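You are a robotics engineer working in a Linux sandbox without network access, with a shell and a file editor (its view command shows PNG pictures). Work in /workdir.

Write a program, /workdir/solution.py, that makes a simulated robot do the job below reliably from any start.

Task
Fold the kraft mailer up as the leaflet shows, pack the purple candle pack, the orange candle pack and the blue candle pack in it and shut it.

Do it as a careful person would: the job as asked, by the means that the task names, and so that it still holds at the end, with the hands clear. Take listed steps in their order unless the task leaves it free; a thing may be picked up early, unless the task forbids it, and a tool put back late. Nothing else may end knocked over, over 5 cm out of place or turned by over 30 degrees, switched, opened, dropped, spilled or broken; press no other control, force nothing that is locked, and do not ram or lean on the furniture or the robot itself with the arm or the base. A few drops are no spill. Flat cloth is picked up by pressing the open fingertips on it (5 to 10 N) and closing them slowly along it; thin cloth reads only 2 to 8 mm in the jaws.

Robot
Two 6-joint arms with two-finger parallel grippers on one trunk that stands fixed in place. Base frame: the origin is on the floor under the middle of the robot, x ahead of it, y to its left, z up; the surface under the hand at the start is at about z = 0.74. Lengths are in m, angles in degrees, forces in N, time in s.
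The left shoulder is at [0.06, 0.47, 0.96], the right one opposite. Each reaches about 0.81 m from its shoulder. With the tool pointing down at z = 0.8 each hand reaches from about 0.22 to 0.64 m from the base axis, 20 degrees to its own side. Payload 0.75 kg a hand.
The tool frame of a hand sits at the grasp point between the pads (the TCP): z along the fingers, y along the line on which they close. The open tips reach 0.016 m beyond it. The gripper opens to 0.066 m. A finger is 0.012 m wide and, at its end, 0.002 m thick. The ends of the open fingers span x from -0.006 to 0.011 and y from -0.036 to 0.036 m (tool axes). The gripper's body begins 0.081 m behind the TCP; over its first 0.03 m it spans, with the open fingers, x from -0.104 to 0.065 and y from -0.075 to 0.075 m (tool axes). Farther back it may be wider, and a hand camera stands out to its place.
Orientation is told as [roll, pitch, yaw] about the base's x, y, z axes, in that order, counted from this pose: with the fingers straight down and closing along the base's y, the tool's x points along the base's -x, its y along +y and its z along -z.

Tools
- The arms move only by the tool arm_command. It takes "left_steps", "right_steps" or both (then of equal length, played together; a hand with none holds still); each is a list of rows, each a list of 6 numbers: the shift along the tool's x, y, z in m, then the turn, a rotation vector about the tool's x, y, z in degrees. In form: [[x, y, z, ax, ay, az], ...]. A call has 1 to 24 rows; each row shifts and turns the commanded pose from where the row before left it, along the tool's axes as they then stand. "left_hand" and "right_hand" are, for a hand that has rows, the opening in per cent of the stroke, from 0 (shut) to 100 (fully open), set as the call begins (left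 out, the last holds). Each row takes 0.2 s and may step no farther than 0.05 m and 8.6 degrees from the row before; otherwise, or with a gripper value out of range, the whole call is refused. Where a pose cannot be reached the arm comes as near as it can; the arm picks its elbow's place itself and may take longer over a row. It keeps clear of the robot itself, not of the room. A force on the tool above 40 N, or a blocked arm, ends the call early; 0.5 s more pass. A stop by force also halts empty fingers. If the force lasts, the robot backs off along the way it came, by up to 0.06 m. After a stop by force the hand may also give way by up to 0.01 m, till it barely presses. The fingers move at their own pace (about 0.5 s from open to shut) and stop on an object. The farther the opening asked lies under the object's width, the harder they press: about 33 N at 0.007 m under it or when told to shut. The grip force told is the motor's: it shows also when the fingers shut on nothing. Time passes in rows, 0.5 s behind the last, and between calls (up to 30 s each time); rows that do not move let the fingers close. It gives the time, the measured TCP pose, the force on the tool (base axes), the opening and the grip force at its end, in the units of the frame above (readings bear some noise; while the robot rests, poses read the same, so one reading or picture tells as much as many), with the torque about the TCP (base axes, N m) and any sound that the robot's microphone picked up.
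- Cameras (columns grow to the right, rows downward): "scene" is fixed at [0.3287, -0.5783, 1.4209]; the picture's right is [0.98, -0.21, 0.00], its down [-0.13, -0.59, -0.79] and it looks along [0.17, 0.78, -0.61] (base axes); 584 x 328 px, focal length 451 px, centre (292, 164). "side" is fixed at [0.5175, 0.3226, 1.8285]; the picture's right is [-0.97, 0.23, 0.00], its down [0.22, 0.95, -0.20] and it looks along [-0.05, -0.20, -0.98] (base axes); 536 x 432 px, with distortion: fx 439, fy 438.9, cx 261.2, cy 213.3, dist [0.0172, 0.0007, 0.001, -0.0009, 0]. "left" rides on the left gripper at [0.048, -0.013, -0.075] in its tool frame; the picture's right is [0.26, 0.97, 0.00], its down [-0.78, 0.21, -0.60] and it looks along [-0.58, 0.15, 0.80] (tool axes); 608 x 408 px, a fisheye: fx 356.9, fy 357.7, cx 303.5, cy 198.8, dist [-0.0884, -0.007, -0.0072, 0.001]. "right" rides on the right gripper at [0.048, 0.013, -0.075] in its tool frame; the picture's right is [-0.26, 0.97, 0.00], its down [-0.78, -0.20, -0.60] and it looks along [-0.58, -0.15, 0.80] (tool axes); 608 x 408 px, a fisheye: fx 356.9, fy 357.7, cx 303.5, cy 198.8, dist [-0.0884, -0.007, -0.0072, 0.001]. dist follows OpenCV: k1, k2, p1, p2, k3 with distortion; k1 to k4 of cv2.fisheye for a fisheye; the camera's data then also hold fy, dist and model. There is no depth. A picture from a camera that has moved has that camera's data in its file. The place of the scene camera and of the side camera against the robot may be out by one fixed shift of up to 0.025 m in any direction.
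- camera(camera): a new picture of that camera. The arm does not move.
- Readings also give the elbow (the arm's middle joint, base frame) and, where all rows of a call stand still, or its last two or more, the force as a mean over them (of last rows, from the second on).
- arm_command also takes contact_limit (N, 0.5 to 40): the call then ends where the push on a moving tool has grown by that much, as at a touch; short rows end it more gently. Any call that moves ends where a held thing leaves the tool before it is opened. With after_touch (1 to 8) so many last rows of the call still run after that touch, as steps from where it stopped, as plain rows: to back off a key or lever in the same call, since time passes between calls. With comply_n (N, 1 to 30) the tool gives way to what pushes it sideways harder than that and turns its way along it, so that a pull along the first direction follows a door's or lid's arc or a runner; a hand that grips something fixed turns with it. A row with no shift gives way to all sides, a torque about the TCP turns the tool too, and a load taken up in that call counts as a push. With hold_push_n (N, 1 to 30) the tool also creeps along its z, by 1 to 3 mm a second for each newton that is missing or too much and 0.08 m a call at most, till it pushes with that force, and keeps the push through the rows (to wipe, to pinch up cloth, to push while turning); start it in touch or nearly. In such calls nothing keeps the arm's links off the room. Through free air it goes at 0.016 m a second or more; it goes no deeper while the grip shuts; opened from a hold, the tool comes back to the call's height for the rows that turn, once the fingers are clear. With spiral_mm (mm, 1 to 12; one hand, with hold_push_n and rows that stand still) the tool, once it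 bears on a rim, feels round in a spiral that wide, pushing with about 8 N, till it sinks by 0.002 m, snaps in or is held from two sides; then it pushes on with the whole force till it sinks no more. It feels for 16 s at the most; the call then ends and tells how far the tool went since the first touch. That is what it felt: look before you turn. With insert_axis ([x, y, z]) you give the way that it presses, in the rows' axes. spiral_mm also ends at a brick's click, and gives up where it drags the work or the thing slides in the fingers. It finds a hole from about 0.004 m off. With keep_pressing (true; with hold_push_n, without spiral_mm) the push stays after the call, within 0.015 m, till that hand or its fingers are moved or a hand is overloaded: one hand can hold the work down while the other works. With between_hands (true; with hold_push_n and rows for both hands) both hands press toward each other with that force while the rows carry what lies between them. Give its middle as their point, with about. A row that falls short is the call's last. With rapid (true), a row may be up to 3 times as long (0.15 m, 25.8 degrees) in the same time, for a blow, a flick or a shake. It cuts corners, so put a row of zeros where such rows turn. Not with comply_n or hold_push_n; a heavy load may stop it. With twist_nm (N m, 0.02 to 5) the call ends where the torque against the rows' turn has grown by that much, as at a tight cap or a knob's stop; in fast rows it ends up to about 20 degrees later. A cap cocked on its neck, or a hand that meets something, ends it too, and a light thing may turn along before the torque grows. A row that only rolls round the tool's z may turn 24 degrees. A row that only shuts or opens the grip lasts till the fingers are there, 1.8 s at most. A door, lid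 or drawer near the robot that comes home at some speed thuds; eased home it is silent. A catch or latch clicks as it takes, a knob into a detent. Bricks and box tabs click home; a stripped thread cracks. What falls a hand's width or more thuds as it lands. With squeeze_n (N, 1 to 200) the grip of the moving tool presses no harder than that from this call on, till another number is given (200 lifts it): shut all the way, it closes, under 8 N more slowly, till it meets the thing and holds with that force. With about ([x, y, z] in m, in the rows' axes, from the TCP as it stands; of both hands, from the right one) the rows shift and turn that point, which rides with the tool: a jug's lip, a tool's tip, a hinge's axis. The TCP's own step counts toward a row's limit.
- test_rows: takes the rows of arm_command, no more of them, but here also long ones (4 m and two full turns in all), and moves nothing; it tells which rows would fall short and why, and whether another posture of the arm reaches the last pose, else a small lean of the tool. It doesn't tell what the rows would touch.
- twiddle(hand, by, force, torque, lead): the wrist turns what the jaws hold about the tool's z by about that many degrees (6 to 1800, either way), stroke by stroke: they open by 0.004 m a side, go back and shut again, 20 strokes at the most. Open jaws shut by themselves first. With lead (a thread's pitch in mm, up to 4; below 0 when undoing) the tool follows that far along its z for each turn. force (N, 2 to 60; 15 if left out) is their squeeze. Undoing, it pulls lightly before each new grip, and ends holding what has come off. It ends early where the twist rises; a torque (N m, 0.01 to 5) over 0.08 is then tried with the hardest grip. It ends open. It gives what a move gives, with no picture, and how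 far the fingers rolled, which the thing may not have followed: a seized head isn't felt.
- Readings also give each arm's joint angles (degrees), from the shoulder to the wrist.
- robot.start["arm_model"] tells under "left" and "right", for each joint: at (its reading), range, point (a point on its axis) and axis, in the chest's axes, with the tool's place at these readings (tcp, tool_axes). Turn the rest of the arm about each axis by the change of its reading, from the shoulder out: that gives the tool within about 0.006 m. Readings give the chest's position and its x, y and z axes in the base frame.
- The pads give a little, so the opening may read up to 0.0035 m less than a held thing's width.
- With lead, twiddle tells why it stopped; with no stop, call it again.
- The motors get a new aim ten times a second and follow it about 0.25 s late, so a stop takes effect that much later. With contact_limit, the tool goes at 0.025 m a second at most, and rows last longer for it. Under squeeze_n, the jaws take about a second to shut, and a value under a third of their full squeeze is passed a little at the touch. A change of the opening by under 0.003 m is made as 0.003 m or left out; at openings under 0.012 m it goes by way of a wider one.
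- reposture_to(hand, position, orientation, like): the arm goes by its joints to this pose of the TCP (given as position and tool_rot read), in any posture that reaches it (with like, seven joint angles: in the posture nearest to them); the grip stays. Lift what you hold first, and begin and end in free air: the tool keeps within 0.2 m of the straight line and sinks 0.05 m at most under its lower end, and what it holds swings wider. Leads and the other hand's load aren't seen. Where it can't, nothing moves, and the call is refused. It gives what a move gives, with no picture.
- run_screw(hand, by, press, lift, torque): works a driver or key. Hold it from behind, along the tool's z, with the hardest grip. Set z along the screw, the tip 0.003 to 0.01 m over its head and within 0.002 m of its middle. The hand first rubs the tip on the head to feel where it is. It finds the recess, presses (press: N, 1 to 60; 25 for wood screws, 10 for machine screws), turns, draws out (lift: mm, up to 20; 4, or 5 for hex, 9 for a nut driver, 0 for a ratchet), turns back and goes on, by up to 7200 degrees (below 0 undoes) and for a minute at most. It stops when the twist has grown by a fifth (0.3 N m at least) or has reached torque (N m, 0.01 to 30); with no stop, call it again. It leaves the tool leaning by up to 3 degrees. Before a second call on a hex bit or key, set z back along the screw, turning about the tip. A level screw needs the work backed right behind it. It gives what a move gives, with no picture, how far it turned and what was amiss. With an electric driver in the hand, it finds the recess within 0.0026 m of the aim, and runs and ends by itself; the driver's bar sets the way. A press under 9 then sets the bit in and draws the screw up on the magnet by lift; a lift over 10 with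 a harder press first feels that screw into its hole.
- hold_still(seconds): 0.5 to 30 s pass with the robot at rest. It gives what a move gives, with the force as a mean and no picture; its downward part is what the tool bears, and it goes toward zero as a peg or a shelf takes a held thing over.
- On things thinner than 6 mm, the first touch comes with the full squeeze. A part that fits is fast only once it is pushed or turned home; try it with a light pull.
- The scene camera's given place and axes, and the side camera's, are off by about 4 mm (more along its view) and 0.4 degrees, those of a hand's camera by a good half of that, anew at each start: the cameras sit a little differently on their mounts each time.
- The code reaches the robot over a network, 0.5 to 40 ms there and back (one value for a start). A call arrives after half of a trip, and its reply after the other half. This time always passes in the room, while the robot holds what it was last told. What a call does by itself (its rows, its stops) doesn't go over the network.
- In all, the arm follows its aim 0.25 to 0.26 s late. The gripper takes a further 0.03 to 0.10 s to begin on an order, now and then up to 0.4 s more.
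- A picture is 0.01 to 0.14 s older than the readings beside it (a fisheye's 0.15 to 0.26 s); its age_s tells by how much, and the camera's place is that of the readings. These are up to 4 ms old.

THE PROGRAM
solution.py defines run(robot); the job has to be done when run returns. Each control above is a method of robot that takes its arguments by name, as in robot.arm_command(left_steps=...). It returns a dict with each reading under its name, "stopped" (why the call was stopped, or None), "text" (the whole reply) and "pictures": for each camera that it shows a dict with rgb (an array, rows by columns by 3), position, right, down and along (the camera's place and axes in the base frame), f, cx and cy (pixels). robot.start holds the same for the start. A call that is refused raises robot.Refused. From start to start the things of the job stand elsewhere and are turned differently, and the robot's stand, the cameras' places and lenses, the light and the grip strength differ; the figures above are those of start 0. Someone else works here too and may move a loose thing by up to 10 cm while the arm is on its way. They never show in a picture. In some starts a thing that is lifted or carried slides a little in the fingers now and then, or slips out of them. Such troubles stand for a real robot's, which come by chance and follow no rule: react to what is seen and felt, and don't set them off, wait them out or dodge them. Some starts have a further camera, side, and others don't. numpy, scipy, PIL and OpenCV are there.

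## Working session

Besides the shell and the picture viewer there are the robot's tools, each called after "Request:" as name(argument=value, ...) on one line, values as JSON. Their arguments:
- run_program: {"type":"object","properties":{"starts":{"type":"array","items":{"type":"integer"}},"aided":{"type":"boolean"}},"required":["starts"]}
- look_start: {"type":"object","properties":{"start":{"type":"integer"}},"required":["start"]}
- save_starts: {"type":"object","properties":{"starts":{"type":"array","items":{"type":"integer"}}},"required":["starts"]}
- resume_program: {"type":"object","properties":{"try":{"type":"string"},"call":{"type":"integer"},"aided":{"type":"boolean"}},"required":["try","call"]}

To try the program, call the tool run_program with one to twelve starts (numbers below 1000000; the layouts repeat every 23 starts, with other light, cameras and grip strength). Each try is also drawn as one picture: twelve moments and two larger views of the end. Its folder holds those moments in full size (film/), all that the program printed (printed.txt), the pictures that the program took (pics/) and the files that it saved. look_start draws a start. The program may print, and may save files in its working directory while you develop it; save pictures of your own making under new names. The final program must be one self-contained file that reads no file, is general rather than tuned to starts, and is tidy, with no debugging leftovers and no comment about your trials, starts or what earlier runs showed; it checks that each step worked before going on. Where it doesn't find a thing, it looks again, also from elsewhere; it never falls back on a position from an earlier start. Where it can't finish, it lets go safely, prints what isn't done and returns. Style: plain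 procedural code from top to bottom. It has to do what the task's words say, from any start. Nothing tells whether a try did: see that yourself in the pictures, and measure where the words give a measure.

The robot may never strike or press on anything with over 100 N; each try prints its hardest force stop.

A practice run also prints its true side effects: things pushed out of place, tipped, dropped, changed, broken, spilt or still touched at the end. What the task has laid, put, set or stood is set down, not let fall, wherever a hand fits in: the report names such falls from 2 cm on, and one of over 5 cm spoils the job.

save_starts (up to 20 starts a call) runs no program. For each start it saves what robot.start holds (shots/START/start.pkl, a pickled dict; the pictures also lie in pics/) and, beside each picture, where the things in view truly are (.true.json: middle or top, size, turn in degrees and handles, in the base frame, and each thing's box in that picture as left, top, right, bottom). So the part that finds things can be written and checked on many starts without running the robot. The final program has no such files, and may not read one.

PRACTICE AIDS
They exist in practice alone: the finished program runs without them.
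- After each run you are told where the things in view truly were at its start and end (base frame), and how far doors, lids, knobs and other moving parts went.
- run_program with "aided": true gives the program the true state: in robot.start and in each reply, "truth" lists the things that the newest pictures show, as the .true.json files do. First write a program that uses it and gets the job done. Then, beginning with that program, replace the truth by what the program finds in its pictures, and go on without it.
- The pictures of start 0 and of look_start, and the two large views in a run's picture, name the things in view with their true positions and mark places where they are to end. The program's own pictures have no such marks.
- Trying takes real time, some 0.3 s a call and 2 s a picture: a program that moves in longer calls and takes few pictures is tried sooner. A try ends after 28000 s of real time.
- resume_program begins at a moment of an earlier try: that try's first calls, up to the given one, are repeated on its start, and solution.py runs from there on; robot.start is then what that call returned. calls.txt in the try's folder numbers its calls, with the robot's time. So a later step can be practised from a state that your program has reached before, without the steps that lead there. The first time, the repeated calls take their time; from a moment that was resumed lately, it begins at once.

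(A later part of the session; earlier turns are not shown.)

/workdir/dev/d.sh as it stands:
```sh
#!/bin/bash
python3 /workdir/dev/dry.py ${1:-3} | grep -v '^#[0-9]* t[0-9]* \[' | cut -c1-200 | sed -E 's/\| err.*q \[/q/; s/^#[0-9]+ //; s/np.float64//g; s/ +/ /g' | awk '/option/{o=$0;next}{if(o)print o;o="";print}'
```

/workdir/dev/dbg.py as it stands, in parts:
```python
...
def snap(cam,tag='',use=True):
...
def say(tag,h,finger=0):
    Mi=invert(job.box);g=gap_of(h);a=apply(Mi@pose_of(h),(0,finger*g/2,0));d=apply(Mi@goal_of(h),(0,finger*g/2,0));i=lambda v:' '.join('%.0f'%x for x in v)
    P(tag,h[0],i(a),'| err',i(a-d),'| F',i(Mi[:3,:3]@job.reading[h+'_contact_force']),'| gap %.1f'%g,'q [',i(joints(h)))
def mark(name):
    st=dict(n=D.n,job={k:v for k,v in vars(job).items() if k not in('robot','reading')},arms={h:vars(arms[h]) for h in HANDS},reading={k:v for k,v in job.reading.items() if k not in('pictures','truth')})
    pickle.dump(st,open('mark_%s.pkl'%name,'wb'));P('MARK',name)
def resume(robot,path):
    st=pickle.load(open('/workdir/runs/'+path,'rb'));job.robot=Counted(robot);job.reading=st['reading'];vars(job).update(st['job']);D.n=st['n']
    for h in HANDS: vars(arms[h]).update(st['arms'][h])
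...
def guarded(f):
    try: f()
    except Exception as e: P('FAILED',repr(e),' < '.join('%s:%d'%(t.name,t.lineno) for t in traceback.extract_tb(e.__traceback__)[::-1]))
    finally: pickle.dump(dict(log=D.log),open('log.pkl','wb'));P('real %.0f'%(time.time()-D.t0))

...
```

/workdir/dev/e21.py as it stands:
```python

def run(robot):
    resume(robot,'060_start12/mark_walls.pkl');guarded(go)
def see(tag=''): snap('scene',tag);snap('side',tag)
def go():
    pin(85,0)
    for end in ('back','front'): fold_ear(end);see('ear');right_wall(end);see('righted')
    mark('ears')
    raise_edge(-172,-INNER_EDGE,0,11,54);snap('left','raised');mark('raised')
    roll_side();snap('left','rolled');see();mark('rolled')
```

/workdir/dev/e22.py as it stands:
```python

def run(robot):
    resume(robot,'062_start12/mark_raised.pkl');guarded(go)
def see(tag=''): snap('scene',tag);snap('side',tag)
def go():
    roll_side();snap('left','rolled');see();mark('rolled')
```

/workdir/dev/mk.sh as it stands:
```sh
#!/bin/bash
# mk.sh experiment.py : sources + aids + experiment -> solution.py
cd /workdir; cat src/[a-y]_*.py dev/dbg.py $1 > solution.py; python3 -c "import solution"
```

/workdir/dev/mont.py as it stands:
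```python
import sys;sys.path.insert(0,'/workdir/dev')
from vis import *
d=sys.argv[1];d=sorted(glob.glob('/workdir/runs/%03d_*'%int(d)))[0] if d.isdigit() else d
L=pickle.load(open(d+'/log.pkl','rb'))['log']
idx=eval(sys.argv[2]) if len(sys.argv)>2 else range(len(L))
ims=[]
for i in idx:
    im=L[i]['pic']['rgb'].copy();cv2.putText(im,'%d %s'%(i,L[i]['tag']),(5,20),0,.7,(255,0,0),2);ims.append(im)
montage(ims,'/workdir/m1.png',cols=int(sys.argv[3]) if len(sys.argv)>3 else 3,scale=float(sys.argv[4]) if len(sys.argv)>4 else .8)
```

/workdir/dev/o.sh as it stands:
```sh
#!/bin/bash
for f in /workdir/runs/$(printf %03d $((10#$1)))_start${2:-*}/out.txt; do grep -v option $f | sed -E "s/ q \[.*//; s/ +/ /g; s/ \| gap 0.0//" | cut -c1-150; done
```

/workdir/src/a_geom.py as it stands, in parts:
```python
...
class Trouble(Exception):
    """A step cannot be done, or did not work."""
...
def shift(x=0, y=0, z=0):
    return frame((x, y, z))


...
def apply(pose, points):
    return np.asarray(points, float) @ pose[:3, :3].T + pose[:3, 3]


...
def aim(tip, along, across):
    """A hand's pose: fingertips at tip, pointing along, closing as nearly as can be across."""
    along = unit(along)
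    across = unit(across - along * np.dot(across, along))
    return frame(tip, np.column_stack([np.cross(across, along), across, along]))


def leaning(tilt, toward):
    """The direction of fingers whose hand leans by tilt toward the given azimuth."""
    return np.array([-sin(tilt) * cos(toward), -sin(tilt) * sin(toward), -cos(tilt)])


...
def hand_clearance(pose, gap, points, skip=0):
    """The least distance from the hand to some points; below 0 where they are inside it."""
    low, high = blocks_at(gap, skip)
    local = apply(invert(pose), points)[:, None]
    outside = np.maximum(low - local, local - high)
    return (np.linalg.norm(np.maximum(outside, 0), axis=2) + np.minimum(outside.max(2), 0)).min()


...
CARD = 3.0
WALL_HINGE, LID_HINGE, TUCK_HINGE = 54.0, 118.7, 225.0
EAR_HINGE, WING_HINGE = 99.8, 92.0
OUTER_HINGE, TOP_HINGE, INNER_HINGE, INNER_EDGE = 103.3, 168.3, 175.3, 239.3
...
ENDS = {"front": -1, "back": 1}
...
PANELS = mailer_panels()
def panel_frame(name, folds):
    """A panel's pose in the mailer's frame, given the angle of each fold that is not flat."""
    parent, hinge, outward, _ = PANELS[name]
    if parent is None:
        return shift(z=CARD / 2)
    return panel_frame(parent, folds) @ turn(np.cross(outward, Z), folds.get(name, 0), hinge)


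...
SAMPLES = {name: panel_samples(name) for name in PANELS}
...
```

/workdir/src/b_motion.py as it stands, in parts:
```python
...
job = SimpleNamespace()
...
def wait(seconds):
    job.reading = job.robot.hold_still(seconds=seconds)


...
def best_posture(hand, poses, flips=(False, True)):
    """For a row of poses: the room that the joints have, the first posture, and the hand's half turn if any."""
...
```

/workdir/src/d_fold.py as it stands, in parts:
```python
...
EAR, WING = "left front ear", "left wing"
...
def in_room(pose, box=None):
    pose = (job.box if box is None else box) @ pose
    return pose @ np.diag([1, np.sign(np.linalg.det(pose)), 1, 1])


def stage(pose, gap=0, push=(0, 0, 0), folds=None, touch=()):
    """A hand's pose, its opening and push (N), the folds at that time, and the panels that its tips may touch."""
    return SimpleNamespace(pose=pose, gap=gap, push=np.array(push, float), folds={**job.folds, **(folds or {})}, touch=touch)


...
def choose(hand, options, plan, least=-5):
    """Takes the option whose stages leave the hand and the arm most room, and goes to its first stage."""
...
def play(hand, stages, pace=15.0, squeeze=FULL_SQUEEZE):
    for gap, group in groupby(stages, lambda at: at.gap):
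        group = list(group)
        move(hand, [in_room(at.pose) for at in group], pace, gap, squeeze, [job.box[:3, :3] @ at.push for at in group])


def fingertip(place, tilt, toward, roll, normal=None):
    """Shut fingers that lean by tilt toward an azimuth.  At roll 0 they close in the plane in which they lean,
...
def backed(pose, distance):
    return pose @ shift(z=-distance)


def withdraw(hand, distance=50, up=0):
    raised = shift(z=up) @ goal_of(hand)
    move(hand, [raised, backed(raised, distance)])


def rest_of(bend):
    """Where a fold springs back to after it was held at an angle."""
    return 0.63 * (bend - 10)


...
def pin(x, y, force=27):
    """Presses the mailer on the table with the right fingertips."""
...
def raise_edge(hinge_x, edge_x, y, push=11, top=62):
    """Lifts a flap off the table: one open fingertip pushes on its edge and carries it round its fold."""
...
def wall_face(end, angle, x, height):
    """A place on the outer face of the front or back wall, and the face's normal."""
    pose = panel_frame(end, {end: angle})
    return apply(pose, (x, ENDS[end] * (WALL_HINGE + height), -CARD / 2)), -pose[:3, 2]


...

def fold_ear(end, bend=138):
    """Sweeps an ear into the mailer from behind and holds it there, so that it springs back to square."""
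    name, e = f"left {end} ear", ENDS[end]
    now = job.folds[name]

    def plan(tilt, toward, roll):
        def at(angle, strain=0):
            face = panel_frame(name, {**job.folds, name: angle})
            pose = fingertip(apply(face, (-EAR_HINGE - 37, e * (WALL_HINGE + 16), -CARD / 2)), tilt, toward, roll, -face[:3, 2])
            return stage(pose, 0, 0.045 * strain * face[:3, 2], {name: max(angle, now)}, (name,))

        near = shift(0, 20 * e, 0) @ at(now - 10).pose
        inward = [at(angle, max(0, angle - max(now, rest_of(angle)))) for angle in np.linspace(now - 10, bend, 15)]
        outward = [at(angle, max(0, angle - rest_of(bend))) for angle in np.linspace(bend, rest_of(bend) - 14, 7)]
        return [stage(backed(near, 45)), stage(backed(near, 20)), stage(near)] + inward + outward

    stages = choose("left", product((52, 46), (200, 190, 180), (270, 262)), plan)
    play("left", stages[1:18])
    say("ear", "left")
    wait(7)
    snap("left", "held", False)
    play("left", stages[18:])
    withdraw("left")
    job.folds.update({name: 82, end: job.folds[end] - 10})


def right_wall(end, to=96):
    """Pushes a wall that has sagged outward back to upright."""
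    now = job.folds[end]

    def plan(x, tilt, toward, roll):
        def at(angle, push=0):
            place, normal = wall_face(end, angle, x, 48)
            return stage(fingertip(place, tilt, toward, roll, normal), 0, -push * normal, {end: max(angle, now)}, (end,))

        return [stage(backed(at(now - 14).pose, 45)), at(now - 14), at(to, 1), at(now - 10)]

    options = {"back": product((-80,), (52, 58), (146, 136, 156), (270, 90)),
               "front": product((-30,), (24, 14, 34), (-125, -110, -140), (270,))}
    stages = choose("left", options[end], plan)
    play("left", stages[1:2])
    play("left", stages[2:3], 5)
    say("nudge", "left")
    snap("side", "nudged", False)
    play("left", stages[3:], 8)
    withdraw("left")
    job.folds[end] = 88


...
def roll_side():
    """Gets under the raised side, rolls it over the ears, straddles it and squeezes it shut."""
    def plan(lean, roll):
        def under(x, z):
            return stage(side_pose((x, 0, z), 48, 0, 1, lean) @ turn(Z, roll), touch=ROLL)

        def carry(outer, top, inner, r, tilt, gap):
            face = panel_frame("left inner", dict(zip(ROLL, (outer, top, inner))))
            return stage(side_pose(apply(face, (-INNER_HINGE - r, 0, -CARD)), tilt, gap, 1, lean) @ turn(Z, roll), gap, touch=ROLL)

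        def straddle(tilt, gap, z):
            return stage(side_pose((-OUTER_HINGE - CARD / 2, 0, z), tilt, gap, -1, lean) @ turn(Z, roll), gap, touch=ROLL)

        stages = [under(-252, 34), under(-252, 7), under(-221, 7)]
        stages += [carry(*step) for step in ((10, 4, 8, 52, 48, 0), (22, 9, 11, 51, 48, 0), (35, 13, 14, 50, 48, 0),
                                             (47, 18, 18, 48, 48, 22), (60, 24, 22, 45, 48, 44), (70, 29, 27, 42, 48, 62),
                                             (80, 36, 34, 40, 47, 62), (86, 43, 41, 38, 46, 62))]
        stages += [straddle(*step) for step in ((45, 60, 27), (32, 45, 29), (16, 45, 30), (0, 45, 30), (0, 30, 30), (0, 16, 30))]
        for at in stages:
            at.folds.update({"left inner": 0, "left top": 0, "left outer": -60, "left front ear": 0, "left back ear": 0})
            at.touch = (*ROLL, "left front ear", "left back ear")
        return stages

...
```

Request:
resume_program(try="062_start12", call=227, aided=true)

```text
start 12: the program ran to its end; ended at 406 s after 35 calls; force stops 0; side effects: mailer is still touched; picture: runs/063_start12/film.png
truly, at the start (base frame, m): kraft mailer middle [0.398, 0.108, 0.741], turned -59.0 degrees; candle pack middle [0.369, -0.212, 0.787], turned -88.0 degrees; kraft mailer inside top [0.401, 0.11, 0.743], turned -59.0 degrees; candle pack middle [0.433, -0.21, 0.787], turned -88.0 degrees; candle pack middle [0.497, -0.209, 0.787], turned -88.0 degrees; order rack middle [0.433, -0.21, 0.756], turned -88.0 degrees; kraft mailer right front ear middle [0.387, -0.042, 0.741], turned to -0.0 degrees (shut 90.0, open 0.0); kraft mailer front wall middle [0.323, 0.064, 0.741], turned to 0.0 degrees (shut 90.0, open 0.0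); kraft mailer left front ear middle [0.261, 0.171, 0.741], turned to -0.0 degrees (shut 90.0, open 0.0); kraft mailer left outer wall middle [0.328, 0.225, 0.741], turned to -0.0 degrees (shut 90.0, open 0.0); kraft mailer right inner wall middle [0.503, -0.07, 0.741], turned to 0.0 degrees (shut 90.0, open 0.0); kraft mailer right wall top middle [0.485, -0.04, 0.741], turned to 0.0 degrees (shut 90.0, open 0.0); kraft mailer left wall top middle [0.31, 0.256, 0.741], turned to -0.0 degrees (shut 90.0, open 0.0); kraft mailer right outer wall middle [0.467, -0.009, 0.741], turned to -0.0 degrees (shut 90.0, open 0.0); kraft mailer back wall middle [0.472, 0.152, 0.741], turned to -0.0 degrees (shut 90.0, open 0.0); kraft mailer left back ear middle [0.408, 0.258, 0.741], turned to 0.0 degrees (shut 90.0, open 0.0)
truly, at the end (base frame, m): kraft mailer middle [0.381, 0.239, 0.741], turned -90.0 degrees; candle pack middle [0.369, -0.212, 0.787], turned -88.0 degrees; kraft mailer inside top [0.385, 0.239, 0.743], turned -90.0 degrees; candle pack middle [0.433, -0.21, 0.787], turned -88.0 degrees; candle pack middle [0.497, -0.209, 0.787], turned -88.0 degrees; kraft mailer right outer wall middle [0.381, 0.103, 0.742], turned to 0.0 degrees (shut 90.0, open 0.0); kraft mailer right front ear middle [0.318, 0.115, 0.771], turned to -10.1 degrees (shut 90.0, open 0.0); kraft mailer right back ear middle [0.446, 0.117, 0.772], turned to -25.0 degrees (shut 90.0, open 0.0); kraft mailer left front ear middle [0.345, 0.342, 0.776], turned to 81.5 degrees (shut 90.0, open 0.0); kraft mailer right wall top middle [0.381, 0.067, 0.742], turned to 1.1 degrees (shut 90.0, open 0.0); kraft mailer back wall middle [0.435, 0.239, 0.774], turned to 89.1 degrees (shut 90.0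, open 0.0); kraft mailer front wall middle [0.322, 0.239, 0.773], turned to 80.4 degrees (shut 90.0, open 0.0); kraft mailer left lid wing middle [0.432, 0.355, 0.859], turned to 10.1 degrees (shut 90.0, open 0.0); kraft mailer right inner wall middle [0.381, 0.032, 0.742], turned to 0.2 degrees (shut 90.0, open 0.0); kraft mailer right lid wing middle [0.436, 0.123, 0.859], turned to 0.2 degrees (shut 90.0, open 0.0); kraft mailer left back ear middle [0.413, 0.347, 0.773], turned to 71.2 degrees (shut 90.0, open 0.0)
truly, parts that move: kraft mailer right front ear turns from 90 (shut) to 0 (open) degrees: -0 at the start, -10.1 to -0 on the way, -10.1 at the end; kraft mailer front wall turns from 90 (shut) to 0 (open) degrees: 0 at the start, 0 to 87.5 on the way, 80.4 at the end; kraft mailer left front ear turns from 90 (shut) to 0 (open) degrees: -0 at the start, -2.8 to 138.5 on the way, 81.5 at the end; kraft mailer left outer wall turns from 90 (shut) to 0 (open) degrees: -0 at the start, -0 to 11.5 on the way, 0 at the end; kraft mailer right inner wall turns from 90 (shut) to 0 (open) degrees: 0 at the start, 0 to 0.2 on the way, 0.2 at the end; kraft mailer right wall top turns from 90 (shut) to 0 (open) degrees: 0 at the start, 0 to 1.4 on the way, 1.1 at the end; kraft mailer left wall top turns from 90 (shut) to 0 (open) degrees: -0 at the start, -0.4 to 11.1 on the way, -0.4 at the end; kraft mailer right outer wall turns from 90 (shut) to 0 (open) degrees: -0 at the start, -0 to -0 on the way, 0 at the end
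```

```bash
cd /workdir; dev/o.sh 63 | grep -v " scene "; python3 dev/mont.py 63 "[0,1,2,3,4,6,7,8,9]" 3 0.7
```

```text
#231 t379 low l -252 -26 7 | err -0 -0 -0 | F 2 -3 4
#232 t380 under l -224 -27 9 | err -3 -1 2 | F -5 2 -5
#233 t380 [0] under left (381 239 -90) fr=87 ba=92 Lin=24 Rfrea=-10 Rbaea=-25
#234 t382 carry l -210 -27 61 | err -0 -1 -0 | F -3 2 -7
#235 t382 [1] carry left (381 239 -90) fr=87 ba=89 Lou=12 Lto=6 Lin=34 Rfrea=-10 Rbaea=-25
#237 t384 carry l -174 -24 88 | err 1 -1 1 | F -3 4 -5 | gap 22.1
#238 t384 [2] carry left (381 239 -90) fr=87 ba=89 Lfrea=82 Lwi=10 Lin=22 Rfrea=-10 Rbaea=-25
#240 t386 carry l -144 -18 63 | err 0 -1 2 | F -1 1 3 | gap 61.9
#241 t386 [3] carry left (381 239 -90) fr=87 ba=89 Lfrea=82 Lbaea=71 Lwi=10 Rfrea=-10 Rbaea=-25
#242 t388 carry l -110 -18 41 | err -0 -1 3 | F -1 2 3 | gap 61.9
#243 t388 [4] carry left (381 239 -90) fr=87 ba=89 Lfrea=82 Lbaea=71 Lwi=10 Rfrea=-10 Rbaea=-25
#244 t388 [5] carried left (381 239 -90) fr=87 ba=89 Lfrea=82 Lbaea=71 Lwi=10 Rfrea=-10 Rbaea=-25
#249 t396 [6] straddled left (381 239 -90) fr=83 ba=89 Lfrea=82 Lbaea=71 Lwi=10 Rfrea=-10 Rbaea=-25
#249 t396 MARK straddled
#251 t398 shut l -96 -27 31 | err 1 -1 1 | F 4 6 -0 | gap 2.1
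#252 t398 [7] shut left (381 239 -90) fr=83 ba=89 Lfrea=89 Lbaea=71 Lwi=10 Rfrea=-10 Rbaea=-25
#255 t402 dragged l -96 -26 25 | err -0 1 4 | F -2 -0 18 | gap 2.9
#256 t402 [8] dragged left (381 239 -90) fr=82 ba=89 Lfrea=89 Lbaea=71 Lin=22 Rfrea=-10 Rbaea=-25
#260 t406 [9] rolled left (381 239 -90) fr=80 ba=89 Lfrea=82 Lbaea=71 Lwi=10 Rfrea=-10 Rbaea=-25
#262 t406 [11] side (381 239 -90) fr=80 ba=89 Lfrea=82 Lbaea=71 Lwi=10 Rfrea=-10 Rbaea=-25
#262 t406 MARK rolled
#262 t406 real 211
```

View /workdir/m1.png

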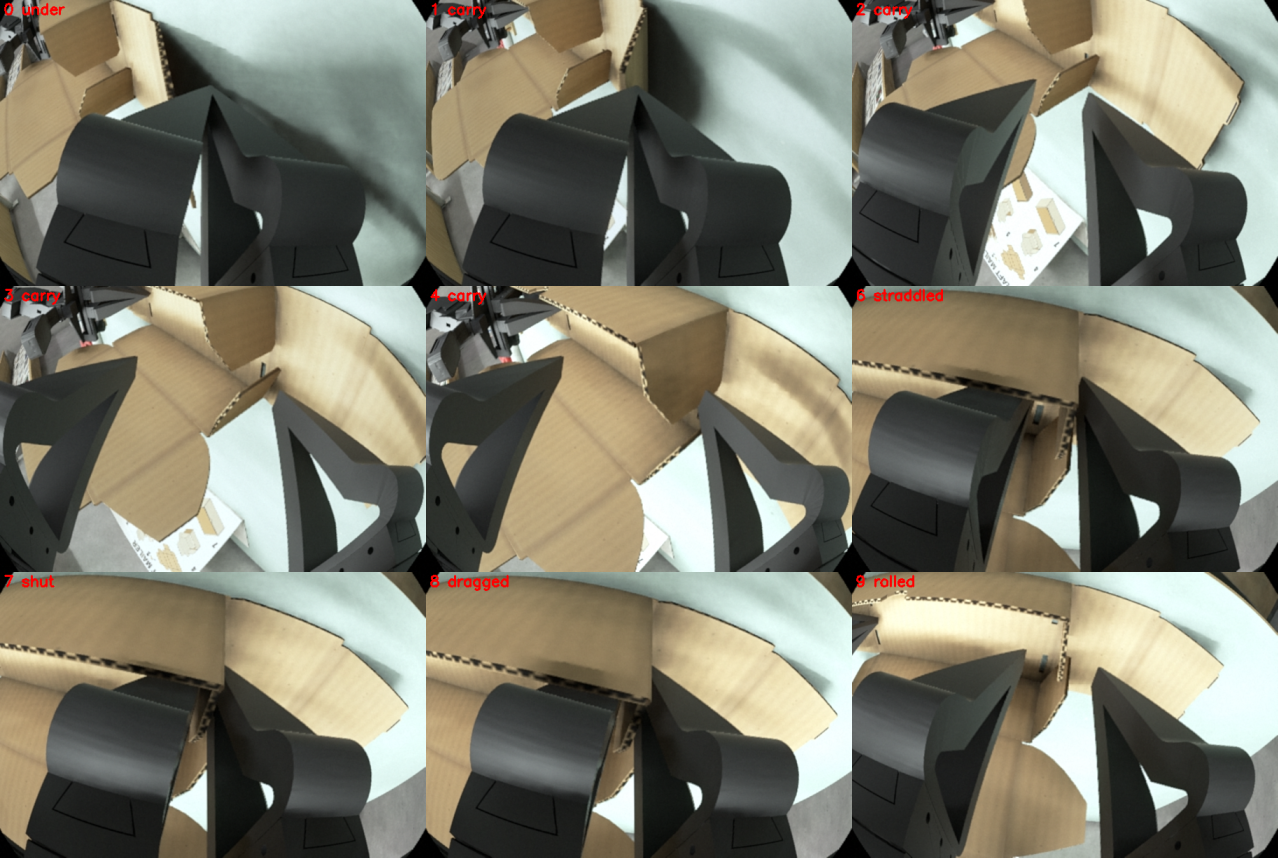

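```bash
cd /workdir; python3 - <<'E'
s=open('src/d_fold.py').read()
old=s[s.index("        stages += [carry(*step) for step in ((10, 4"):s.index("        stages += [straddle(*step)")]
new='''        stages += [carry(*step) for step in ((6, 2, 28, 42, 48, 0), (18, 7, 32, 38, 48, 0), (32, 12, 35, 37, 48, 0),
                                             (46, 16, 37, 36, 48, 22), (60, 21, 39, 36, 48, 44), (70, 26, 41, 36, 48, 62),
                                             (80, 32, 44, 36, 47, 62), (86, 38, 48, 36, 46, 62))]
'''
s=s.replace(old,new)
open('src/d_fold.py','w').write(s)
E
dev/mk.sh dev/e22.py
```

```text
(no output)
```

Request:
resume_program(try="062_start12", call=227, aided=true)

```text
start 12: the program ran to its end; ended at 408 s after 38 calls; force stops 0; side effects: none; picture: runs/064_start12/film.png
truly, at the start (base frame, m): kraft mailer middle [0.398, 0.108, 0.741], turned -59.0 degrees; candle pack middle [0.369, -0.212, 0.787], turned -88.0 degrees; kraft mailer inside top [0.401, 0.11, 0.743], turned -59.0 degrees; candle pack middle [0.433, -0.21, 0.787], turned -88.0 degrees; candle pack middle [0.497, -0.209, 0.787], turned -88.0 degrees; order rack middle [0.433, -0.21, 0.756], turned -88.0 degrees; kraft mailer right front ear middle [0.387, -0.042, 0.741], turned to -0.0 degrees (shut 90.0, open 0.0); kraft mailer front wall middle [0.323, 0.064, 0.741], turned to 0.0 degrees (shut 90.0, open 0.0); kraft mailer left front ear middle [0.261, 0.171, 0.741], turned to -0.0 degrees (shut 90.0, open 0.0); kraft mailer left outer wall middle [0.328, 0.225, 0.741], turned to -0.0 degrees (shut 90.0, open 0.0); kraft mailer right inner wall middle [0.503, -0.07, 0.741], turned to 0.0 degrees (shut 90.0, open 0.0);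 kraft mailer right wall top middle [0.485, -0.04, 0.741], turned to 0.0 degrees (shut 90.0, open 0.0); kraft mailer left wall top middle [0.31, 0.256, 0.741], turned to -0.0 degrees (shut 90.0, open 0.0); kraft mailer right outer wall middle [0.467, -0.009, 0.741], turned to -0.0 degrees (shut 90.0, open 0.0); kraft mailer back wall middle [0.472, 0.152, 0.741], turned to -0.0 degrees (shut 90.0, open 0.0); kraft mailer left back ear middle [0.408, 0.258, 0.741], turned to 0.0 degrees (shut 90.0, open 0.0)
truly, at the end (base frame, m): kraft mailer middle [0.367, 0.239, 0.741], turned -85.0 degrees; candle pack middle [0.369, -0.212, 0.787], turned -88.0 degrees; kraft mailer inside top [0.371, 0.239, 0.743], turned -85.0 degrees; candle pack middle [0.433, -0.21, 0.787], turned -88.0 degrees; candle pack middle [0.497, -0.209, 0.787], turned -88.0 degrees; kraft mailer right outer wall middle [0.379, 0.104, 0.742], turned to 0.4 degrees (shut 90.0, open 0.0); kraft mailer left inner wall middle [0.357, 0.355, 0.812], turned to 73.9 degrees (shut 90.0, open 0.0); kraft mailer right back ear middle [0.444, 0.123, 0.771], turned to -20.7 degrees (shut 90.0, open 0.0); kraft mailer right front ear middle [0.317, 0.111, 0.772], turned to -10.1 degrees (shut 90.0, open 0.0); kraft mailer left front ear middle [0.325, 0.339, 0.775], turned to 81.9 degrees (shut 90.0, open 0.0); kraft mailer left wall top middle [0.354, 0.383, 0.795], turned to 30.5 degrees (shut 90.0, open 0.0); kraft mailer right wall top middle [0.382, 0.068, 0.742], turned to 0.9 degrees (shut 90.0, open 0.0); kraft mailer left outer wall middle [0.356, 0.363, 0.767], turned to 50.8 degrees (shut 90.0, open 0.0); kraft mailer left back ear middle [0.393, 0.345, 0.775], turned to 80.5 degrees (shut 90.0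, open 0.0); kraft mailer left lid wing middle [0.421, 0.36, 0.859], turned to 10.2 degrees (shut 90.0, open 0.0); kraft mailer back wall middle [0.425, 0.244, 0.774], turned to 82.6 degrees (shut 90.0, open 0.0)
truly, parts that move: kraft mailer right front ear turns from 90 (shut) to 0 (open) degrees: -0 at the start, -10.1 to -0 on the way, -10.1 at the end; kraft mailer front wall turns from 90 (shut) to 0 (open) degrees: 0 at the start, 0 to 87.2 on the way, 84.2 at the end; kraft mailer left front ear turns from 90 (shut) to 0 (open) degrees: -0 at the start, -0 to 90.5 on the way, 81.9 at the end; kraft mailer left outer wall turns from 90 (shut) to 0 (open) degrees: -0 at the start, -0 to 90.5 on the way, 50.8 at the end; kraft mailer right inner wall turns from 90 (shut) to 0 (open) degrees: 0 at the start, 0 to 0.2 on the way, 0.2 at the end; kraft mailer right wall top turns from 90 (shut) to 0 (open) degrees: 0 at the start, 0 to 1.1 on the way, 0.9 at the end; kraft mailer left wall top turns from 90 (shut) to 0 (open) degrees: -0 at the start, -0 to 57.6 on the way, 30.5 at the end; kraft mailer right outer wall turns from 90 (shut) to 0 (open) degrees: -0 at the start, -0 to 0.4 on the way, 0.4 at the end
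```

```bash
cd /workdir; dev/o.sh 64 | grep -v " scene "; python3 dev/mont.py 64 "[0,1,2,3,4,6,7,8,9]" 3 0.7
```

```text
#233 t380 low l -252 -27 8 | err 0 -1 1 | F -3 3 -6
#234 t382 under l -223 -27 9 | err -2 -1 2 | F -5 2 -4
#235 t382 [0] under left (381 239 -90) fr=87 ba=92 Lin=24 Rfrea=-10 Rbaea=-25
#236 t384 carry l -195 -26 56 | err -1 -0 1 | F -3 4 -7
#237 t384 [1] carry left (381 239 -90) fr=87 ba=89 Lfrea=82 Lou=13 Lto=8 Lin=39 Rfrea=-10 Rbaea=-25
#239 t386 carry l -165 -23 76 | err -2 0 1 | F -5 4 -4 | gap 21.8
#240 t386 [2] carry left (381 239 -90) fr=87 ba=81 Lfrea=82 Lou=40 Lto=11 Lin=45 Rfrea=-10 Rbaea=-25
#242 t388 carry l -143 -17 55 | err -1 0 3 | F -2 1 4 | gap 61.9
#243 t388 [3] carry left (381 239 -90) fr=85 ba=78 Lfrea=85 Lbaea=82 Lou=66 Lto=13 Lin=54 Rfrea=-10 Rbaea=-25
#244 t389 carry l -112 -17 41 | err 0 0 4 | F -1 1 5 | gap 61.9
#245 t389 [4] carry left (381 239 -90) fr=84 ba=78 Lfrea=88 Lbaea=88 Lou=83 Lto=13 Lin=74 Rfrea=-10 Rbaea=-25
#246 t389 [5] carried left (381 239 -90) fr=84 ba=78 Lfrea=88 Lbaea=88 Lou=83 Lto=13 Lin=74 Rfrea=-10 Rbaea=-25
#249 t395 !! arm_command stopped in row 1 (left hand): the held thing left the tool; the commanded pose is now the measured one ['stopped in row 1 (le
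#250 t397 !! reposture_to stopped (left hand): the held thing left the tool; the commanded pose is now the measured one ['stopped (left hand): the hel
#252 t398 [6] straddled left (380 238 -91) fr=84 ba=79 Lfrea=90 Lbaea=90 Lou=90 Lto=36 Lin=126 Rfrea=-10 Rbaea=-25
#252 t398 MARK straddled
#254 t401 shut l -95 -25 32 | err 2 1 2 | F -0 2 0 | gap 8.6
#255 t401 [7] shut left (381 239 -90) fr=84 ba=79 Lfrea=90 Lbaea=90 Lou=90 Lto=55 Lin=123 Rfrea=-10 Rbaea=-25
#258 t405 dragged l -96 -24 26 | err -1 1 4 | F -1 -1 18 | gap 9.9
#259 t405 [8] dragged left (381 239 -90) fr=84 ba=80 Lfrea=90 Lbaea=90 Lou=90 Lto=57 Lin=121 Rfrea=-10 Rbaea=-25
#263 t408 [9] rolled left (367 239 -85) fr=84 ba=83 Lfrea=82 Lbaea=81 Lwi=10 Lou=51 Lto=30 Lin=74 Rfrea=-10 Rbaea=-21
#265 t408 [11] side (367 239 -85) fr=84 ba=83 Lfrea=82 Lbaea=80 Lwi=10 Lou=51 Lto=30 Lin=74 Rfrea=-10 Rbaea=-21
#265 t408 MARK rolled
#265 t408 real 66
```

View /workdir/m1.png

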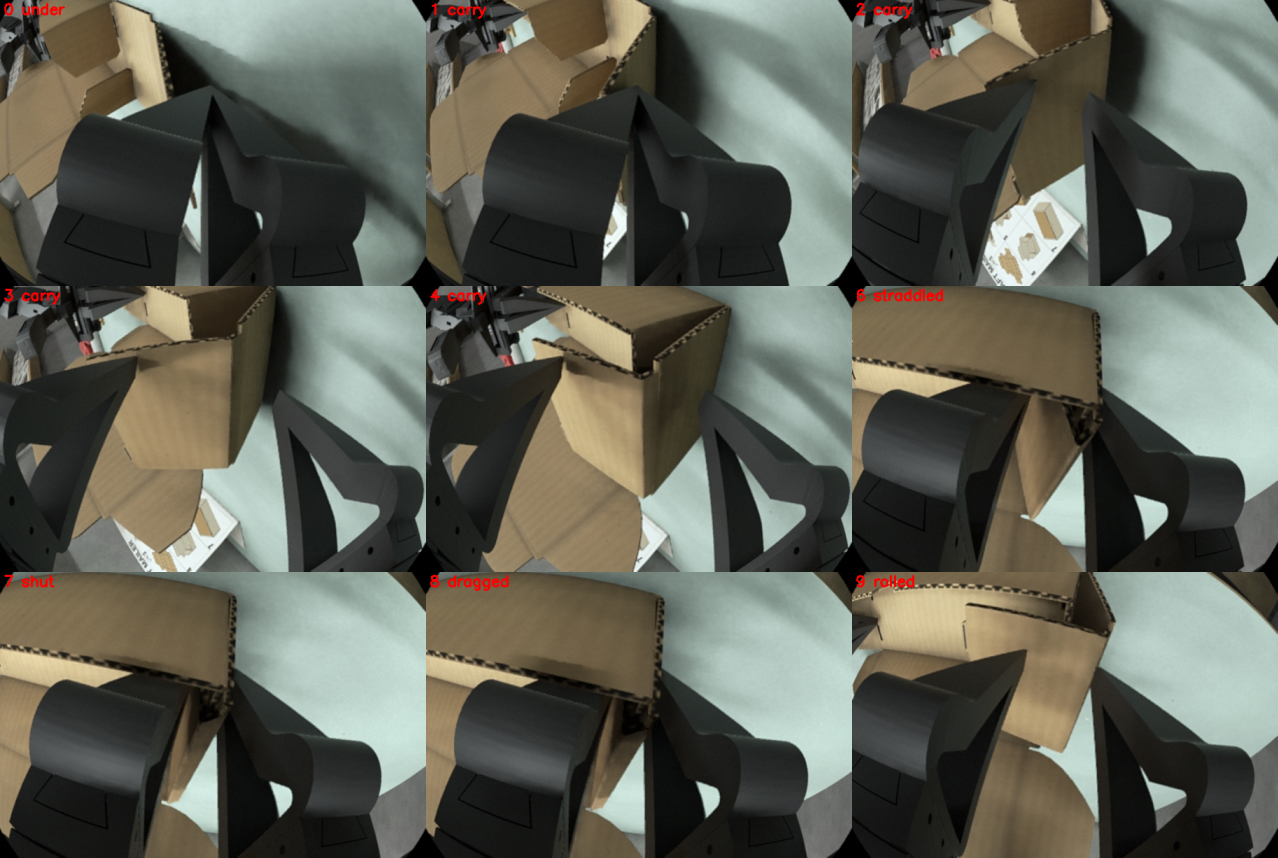

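```bash
cd /workdir; python3 - <<'E'
s=open('src/d_fold.py').read()
old=s[s.index("def fold_ear"):s.index("def right_wall")]
new='''def fold_ear(end, bend=162):
    """Sweeps an ear into the mailer with the finger next to its wall and holds it, so that it springs back to square."""
    name, e = f"left {end} ear", ENDS[end]
    now = job.folds[name]

    def plan(gap, tilt, toward):
        def at(angle, strain=0):
            face = panel_frame(name, {**job.folds, name: angle})
            pose = fingertip(apply(face, (-EAR_HINGE - 39, e * (WALL_HINGE + 15), -CARD / 2)), tilt, 180 + e * toward, 270, -face[:3, 2])
            pose = pose @ shift(y=-np.sign(e * pose[1, 1]) * gap / 2)
            return stage(pose, gap, 0.045 * strain * face[:3, 2], {name: max(angle, now)}, (name,))

        near = shift(0, 12 * e, 0) @ at(now - 10).pose
        inward = [at(angle, max(0, angle - max(now, rest_of(angle)))) for angle in np.linspace(now - 10, bend, 15)]
        outward = [at(angle, max(0, angle - rest_of(bend))) for angle in np.linspace(bend, rest_of(bend) - 14, 7)]
        return [stage(backed(near, 45), gap), stage(backed(near, 20), gap), stage(near, gap)] + inward + outward

    stages = choose("left", product((44, 56, 0), (52, 46, 58), (10, 20, 0, -8)), plan)
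    play("left", stages[1:18])
    say("ear", "left")
    wait(7)
    snap("left", "held", False)
    play("left", stages[18:])
    withdraw("left")
    job.folds.update({name: 92, end: job.folds[end] - 10})


'''
s=s.replace(old,new)
open('src/d_fold.py','w').write(s)
E
dev/mk.sh dev/e21.py; python3 dev/dry.py 12 | grep -v '\] ' | cut -c1-150 | head -50
```

```text
#163 t262   option (44, -113) card 4 arm 8
#163 t262   option (51, -100) card 7 arm 7
#167 t270 pin r 85 0 6 | err 0 0 0 | F 5 -1 29 | gap 2.0 q [ 57 63 60 63 19 -77
#167 t270   option (44, 52, 20) card -5 arm 19
#167 t270   option (44, 58, 0) card -5 arm 8
#167 t270   option (0, 52, 20) card -4 arm 19
#172 t284 ear l -64 37 16 | err -0 0 -0 | F 5 5 -3 | gap 2.0 q [ -1 34 127 87 -48 -24
#178 t294   option (-80, 52, 146, 270) card 0 arm 19
#178 t294   option (-80, 52, 146, 90) card 1 arm 18
#178 t294   option (-80, 52, 136, 270) card 1 arm 13
#178 t294   option (-80, 52, 136, 90) card 3 arm 12
#178 t294   option (-80, 58, 146, 90) card 3 arm 8
#178 t294   option (-80, 58, 136, 90) card 4 arm 7
#184 t305 nudge l -80 53 50 | err 0 0 0 | F 5 5 -3 | gap 2.0 q [ -2 55 73 -38 98 -35
#189 t308   option (44, 52, -8) card -5 arm 20
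#189 t308   option (44, 46, -8) card -5 arm 31
#189 t308   option (44, 58, 0) card -5 arm 8
#189 t308   option (56, 58, 0) card -5 arm 8
#189 t308   option (0, 52, 0) card -5 arm 20
#189 t308   option (0, 46, -8) card -5 arm 29
#189 t308   option (0, 58, 10) card -3 arm 8
#194 t321 ear l -64 -39 17 | err -0 -0 0 | F 5 5 -3 | gap 2.0 q [ 3 38 123 115 -64 -20
#200 t331   option (-30, 24, -125, 270) card 8 arm -inf
#200 t331   option (-30, 24, -110, 270) card 8 arm 10
#206 t343 nudge l -30 -55 50 | err -0 -0 0 | F 5 5 -3 | gap 2.0 q [ -40 8 142 45 10 -61
#211 t345 MARK ears
#219 t358 in l -222 -0 2 | err -0 0 0 | F 5 5 -3 | gap 28.0 q [ 8 25 123 -23 37 29
#220 t362 arc l -196 -0 45 | err -0 -0 0 | F 5 5 -3 | gap 28.0 q [ -20 21 120 30 51 -39
#221 t363 arc l -196 -0 45 | err 0 -0 0 | F 5 5 -3 | gap 28.0 q [ -20 21 120 30 51 -39
#224 t368 MARK raised
#224 t368   option (12, 0) card -2 arm 6
#224 t368   option (12, 180) card -2 arm -inf
#224 t368   option (18, 0) card -1 arm 4
#224 t368   option (6, 180) card 2 arm -inf
#227 t375 low l -252 -26 7 | err 0 0 0 | F 5 5 -3 | gap 2.0 q [ 36 36 125 -59 60 98
#228 t376 under l -221 -26 7 | err 0 0 0 | F 5 5 -3 | gap 2.0 q [ 31 35 129 -65 57 100
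#230 t378 carry l -195 -26 54 | err 0 -0 -0 | F 5 5 -3 | gap 2.0 q [ 27 24 133 -65 58 93
#233 t380 carry l -164 -23 75 | err 0 -0 0 | F 5 5 -3 | gap 22.0 q [ 20 17 137 -69 57 88
#236 t382 carry l -142 -17 52 | err 0 -0 0 | F 5 5 -3 | gap 62.0 q [ 13 18 140 -77 54 91
#238 t383 carry l -112 -18 37 | err 0 0 0 | F 5 5 -3 | gap 62.0 q [ 5 20 141 -86 48 94
#245 t390 MARK straddled
#247 t392 shut l -97 -26 30 | err -0 -0 -0 | F 5 5 -3 | gap 2.0 q [ -28 13 138 31 15 -55
#251 t398 dragged l -97 -26 20 | err -0 -0 -0 | F 5 5 -3 | gap 2.0 q [ -28 15 138 36 13 -60
#258 t401 MARK rolled
#258 t401 real 17
```

```bash
cd /workdir; python3 - <<'E'
s=open('src/d_fold.py').read()
old=s[s.index("def fold_ear"):s.index("def right_wall")]
new='''def fold_ear(end, bend=162):
    """Sweeps an ear into the mailer from behind and holds it there, so that it springs back to square."""
    name, e = f"left {end} ear", ENDS[end]
    now = job.folds[name]

    def plan(tilt, first, last):
        def at(angle, strain=0):
            face = panel_frame(name, {**job.folds, name: angle})
            place = apply(face, (-EAR_HINGE - 37, e * (WALL_HINGE + 16), -CARD / 2))
            pose = fingertip(place, tilt, 180 + e * np.interp(angle, (40, bend), (first, last)), 270, -face[:3, 2])
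            return stage(pose, 0, 0.045 * strain * face[:3, 2], {name: max(angle, now)}, (name,))

        near = shift(0, 14 * e, 0) @ at(now - 10).pose
        inward = [at(angle, max(0, angle - max(now, rest_of(angle)))) for angle in np.linspace(now - 10, bend, 15)]
        outward = [at(angle, max(0, angle - rest_of(bend))) for angle in np.linspace(bend, rest_of(bend) - 14, 7)]
        return [stage(backed(near, 45)), stage(backed(near, 20)), stage(near)] + inward + outward

    stages = choose("left", product((52, 46), (10, 0), (40, 30, 20)), plan)
    play("left", stages[1:18])
    say("ear", "left")
    wait(7)
    snap("left", "held", False)
    play("left", stages[18:])
    withdraw("left")
    job.folds.update({name: 92, end: job.folds[end] - 10})


'''
s=s.replace(old,new)
open('src/d_fold.py','w').write(s)
E
dev/mk.sh dev/e21.py; python3 dev/dry.py 12 | grep -v '\] ' | cut -c1-150 | head -30
```

```text
#163 t262   option (44, -113) card 4 arm 8
#163 t262   option (51, -100) card 7 arm 7
#167 t270 pin r 85 0 6 | err 0 0 0 | F 5 -1 29 | gap 2.0 q [ 57 63 60 63 19 -77
#167 t270   option (52, 10, 30) card -3 arm 20
#167 t270   option (52, 10, 20) card -3 arm 20
#172 t284 ear l -66 37 17 | err 0 -0 0 | F 5 5 -3 | gap 2.0 q [ -0 34 127 88 -49 -24
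#178 t294   option (-80, 52, 146, 270) card 0 arm 9
#178 t294   option (-80, 52, 146, 90) card 1 arm 18
#178 t294   option (-80, 52, 136, 270) card 1 arm 13
#178 t294   option (-80, 52, 136, 90) card 3 arm 12
#178 t294   option (-80, 58, 146, 90) card 3 arm 8
#178 t294   option (-80, 58, 136, 90) card 4 arm 7
#184 t305 nudge l -80 53 50 | err 0 0 0 | F 5 5 -3 | gap 2.0 q [ -2 55 73 -38 98 -35
#189 t307 FAILED Trouble('the left hand finds no room to work') choose:631 < fold_ear:863 < go:1039 < guarded:1011
#189 t307 real 6
```

```bash
cd /workdir; cat >> dev/dbg.py <<'E'
def why(stages):
    out=[]
    for i,at in enumerate(stages):
        w={n:hand_clearance(at.pose,at.gap,apply(panel_frame(n,at.folds),SAMPLES[n]),30*(n in at.touch))+6*(n in at.touch) for n in PANELS}
        n=min(w,key=w.get);out.append((w[n],i,n))
    return '%.0f stage %d %s'%min(out)
def survey(hand,options,plan,least=0):
    for o in options:
        st=plan(*o);print(o,why(st),'arm %.0f'%best_posture(hand,[in_room(a.pose) for a in st],(False,))[0])
    raise Trouble('surveyed')
E
cat > dev/e23.py <<'E'

def run(robot):
    resume(robot,'060_start12/mark_walls.pkl');guarded(go)
def go():
    global choose,product
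    pin(85,0);choose=survey;pr=product
    product=lambda *a:pr((58,50,42),(5,),(35,25,15))
    for end in ('back','front'):
        try: fold_ear(end,158)
        except Trouble: pass
E
dev/mk.sh dev/e23.py; python3 dev/dry.py 12 | grep -v '\] ' | cut -c1-150 | head -30
```

```text
(58, 5, 35) -10 stage 17 left front ear arm 9
(58, 5, 25) -10 stage 17 left front ear arm 9
(58, 5, 15) -3 stage 19 left front ear arm 9
(50, 5, 35) -2 stage 17 front arm 24
(50, 5, 25) -3 stage 17 left wing arm 24
(50, 5, 15) -7 stage 17 left wing arm 24
(42, 5, 35) -7 stage 17 left wing arm 31
(42, 5, 25) -13 stage 17 left wing arm 31
(42, 5, 15) -17 stage 17 left wing arm 31
(58, 5, 35) -17 stage 17 left wing arm 9
(58, 5, 25) -14 stage 17 left wing arm 9
(58, 5, 15) -8 stage 17 left wing arm 9
(50, 5, 35) -17 stage 16 left wing arm 24
(50, 5, 25) -14 stage 15 left wing arm 24
(50, 5, 15) -14 stage 19 left wing arm 24
(42, 5, 35) -17 stage 15 left wing arm 35
(42, 5, 25) -15 stage 14 left wing arm 38
(42, 5, 15) -15 stage 19 left wing arm 39
#163 t262   option (44, -113) card 4 arm 8
#163 t262   option (51, -100) card 7 arm 7
#167 t270 pin r 85 0 6 | err 0 0 0 | F 5 -1 29 | gap 2.0 q [ 57 63 60 63 19 -77
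#167 t270 real 6
```

```bash
cd /workdir; python3 - <<'E'
s=open('src/d_fold.py').read()
old=s[s.index("def fold_ear"):s.index("def right_wall")]
new='''def ear_face(end, angle, height):
    """A place on the outer face of an ear, and the face's normal."""
    pose = panel_frame(f"left {end} ear", {**job.folds, f"left {end} ear": angle})
    return apply(pose, (-EAR_HINGE - 37, ENDS[end] * (WALL_HINGE + height), -CARD / 2)), -pose[:3, 2]


def sweep_back_ear(bend=160):
    """Sweeps the ear into the mailer from behind and holds it there, so that it springs back to square."""
    name = "left back ear"
    now = job.folds[name]

    def plan(tilt, toward):
        def at(angle, strain=0):
            place, normal = ear_face("back", angle, 16)
            pose = fingertip(place, tilt, np.interp(angle, (40, bend), (185, toward)), 270, normal)
            return stage(pose, 0, -0.05 * strain * normal, {name: max(angle, now)}, (name,))

        near = shift(y=14) @ at(now - 10).pose
        inward = [at(angle, max(0, angle - max(now, rest_of(angle)))) for angle in np.linspace(now - 10, bend, 15)]
        outward = [at(angle, max(0, angle - rest_of(bend))) for angle in np.linspace(bend, rest_of(bend) - 14, 7)]
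        return [stage(backed(near, 45)), stage(backed(near, 20)), stage(near)] + inward + outward

    stages = choose("left", product((50, 46, 54), (212, 204, 196)), plan)
    play("left", stages[1:18])
    say("ear", "left")
    wait(7)
    snap("left", "held", False)
    play("left", stages[18:])
    withdraw("left")
    job.folds.update({name: 90, "back": job.folds["back"] - 10})


def pinch_front_ear():
    """Sweeps the ear in with one finger and pinches it against its wall, which the other finger keeps upright."""
    now = job.folds[EAR]

    def plan(tilt, toward, side):
        def at(place, gap, finger, angle):
            pose = aim(place, leaning(tilt, toward), side * Y) @ shift(y=-side * finger * gap / 2)
            return stage(pose, gap, folds={EAR: max(angle, now)}, touch=(EAR, "front"))

        def sweeping(angle):
            place, normal = ear_face("front", angle, 46)
            return at(place + normal * np.interp(angle, (0, 90, 150), (8, 8, 3)), 54, 1, angle)

        def holding(wall, gap, angle):
            return at(wall_face("front", wall, -64, 48)[0], gap, -1, angle)

        near = shift(y=-8) @ sweeping(now - 10).pose
        return ([stage(backed(near, 45), 54), stage(near, 54)] + [sweeping(angle) for angle in np.linspace(now - 10, 122, 10)]
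                + [holding(88, gap, angle) for gap, angle in ((36, 135), (20, 158), (8, 178))]
                + [holding(92, 22, 158), holding(94, 44, 95), holding(84, 44, 95)])

    stages = choose("left", product((12, 6, 20), (225, 270, 180), (1, -1)), plan)
    play("left", stages[1:15])
    say("ear", "left")
    wait(2)
    snap("left", "held", False)
    play("left", stages[15:], 6)
    withdraw("left")
    job.folds.update({EAR: 95, "front": 88})


'''
s=s.replace(old,new)
open('src/d_fold.py','w').write(s)
E
cat > dev/e21.py <<'E'

def run(robot):
    resume(robot,'060_start12/mark_walls.pkl');guarded(go)
def see(tag=''): snap('scene',tag);snap('side',tag)
def go():
    pin(85,0)
    sweep_back_ear();see('ear');right_wall('back');see('righted')
    pinch_front_ear();see('ear')
    if job.folds['front']<86: right_wall('front');see('righted')
    mark('ears')
    raise_edge(-172,-INNER_EDGE,0,11,54);snap('left','raised');mark('raised')
    roll_side();snap('left','rolled');see();mark('rolled')
E
dev/mk.sh dev/e21.py; python3 dev/dry.py 12 | grep -v '\] ' | cut -c1-150 | head -30
```

```text
#163 t262   option (44, -113) card 4 arm 8
#163 t262   option (51, -100) card 7 arm 7
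#167 t270 pin r 85 0 6 | err 0 0 0 | F 5 -1 29 | gap 2.0 q [ 57 63 60 63 19 -77
#167 t270   option (50, 212) card -2 arm 24
#172 t284 ear l -67 36 17 | err -0 0 0 | F 5 5 -3 | gap 2.0 q [ -4 31 134 69 -43 -19
#178 t294   option (-80, 52, 146, 270) card 0 arm 9
#178 t294   option (-80, 52, 146, 90) card 1 arm 18
#178 t294   option (-80, 52, 136, 270) card 1 arm 13
#178 t294   option (-80, 52, 136, 90) card 3 arm 12
#178 t294   option (-80, 58, 146, 90) card 3 arm 8
#178 t294   option (-80, 58, 136, 90) card 4 arm 7
#184 t305 nudge l -80 53 50 | err 0 0 0 | F 5 5 -3 | gap 2.0 q [ -2 55 73 -38 98 -35
#189 t307   option (12, 225, 1) card 8 arm 22
#196 t324 ear l -64 -53 50 | err -0 0 -0 | F 5 5 -3 | gap 8.0 q [ -28 9 136 -9 24 71
#203 t329 MARK ears
#211 t343 in l -222 -0 2 | err -0 0 0 | F 5 5 -3 | gap 28.0 q [ 8 25 123 -23 37 29
#212 t346 arc l -196 -0 45 | err -0 -0 0 | F 5 5 -3 | gap 28.0 q [ -20 21 120 30 51 -39
#213 t347 arc l -196 -0 45 | err 0 -0 0 | F 5 5 -3 | gap 28.0 q [ -20 21 120 30 51 -39
#216 t352 MARK raised
#216 t352   option (12, 0) card -2 arm 6
#216 t352   option (12, 180) card -2 arm -inf
#216 t352   option (18, 0) card -1 arm 4
#216 t352   option (6, 180) card 2 arm -inf
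#219 t359 low l -252 -26 7 | err 0 0 0 | F 5 5 -3 | gap 2.0 q [ 36 36 125 -59 60 98
#220 t361 under l -221 -26 7 | err 0 0 0 | F 5 5 -3 | gap 2.0 q [ 31 35 129 -65 57 100
#222 t362 carry l -195 -26 54 | err 0 -0 -0 | F 5 5 -3 | gap 2.0 q [ 27 24 133 -65 58 93
#225 t364 carry l -164 -23 75 | err 0 -0 0 | F 5 5 -3 | gap 22.0 q [ 20 17 137 -69 57 88
#228 t366 carry l -142 -17 52 | err 0 -0 0 | F 5 5 -3 | gap 62.0 q [ 13 18 140 -77 54 91
#230 t367 carry l -112 -18 37 | err 0 0 0 | F 5 5 -3 | gap 62.0 q [ 5 20 141 -86 48 94
#237 t374 MARK straddled
```

```bash
cd /workdir; python3 - <<'E'
s=open('src/d_fold.py').read()
s=s.replace("""                + [holding(88, gap, angle) for gap, angle in ((36, 135), (20, 158), (8, 178))]
                + [holding(92, 22, 158), holding(94, 44, 95), holding(84, 44, 95)])""","""                + [at(holding(88, 7, 178).pose[:3, 3], gap, 0, angle) for gap, angle in ((54, 132), (7, 178))]
                + [holding(wall, 44, 95) for wall in (80, 95, 84)])""")
s=s.replace('''    play("left", stages[1:15])
    say("ear", "left")
    wait(2)
    snap("left", "held", False)
    play("left", stages[15:], 6)''','''    play("left", stages[1:14])
    wait(3)
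    say("ear", "left")
    snap("left", "held", False)
    play("left", stages[14:], 5)''')
open('src/d_fold.py','w').write(s)
E
dev/mk.sh dev/e21.py; dev/d.sh 12 | head
```

```text
t262 option (51, -100) card 7 arm 7
t270 pin r 85 0 6 q 57 63 60 63 19 -77
t270 option (50, 212) card -2 arm 24
t284 ear l -67 36 17 q -4 31 134 69 -43 -19
t294 option (-80, 58, 136, 90) card 4 arm 7
t305 nudge l -80 53 50 q -2 55 73 -38 98 -35
t307 option (12, 225, 1) card 8 arm 22
t326 ear l -64 -54 50 q -28 9 136 -9 24 71
t329 MARK ears
t342 in l -222 -0 2 q 8 25 123 -23 37 29
```

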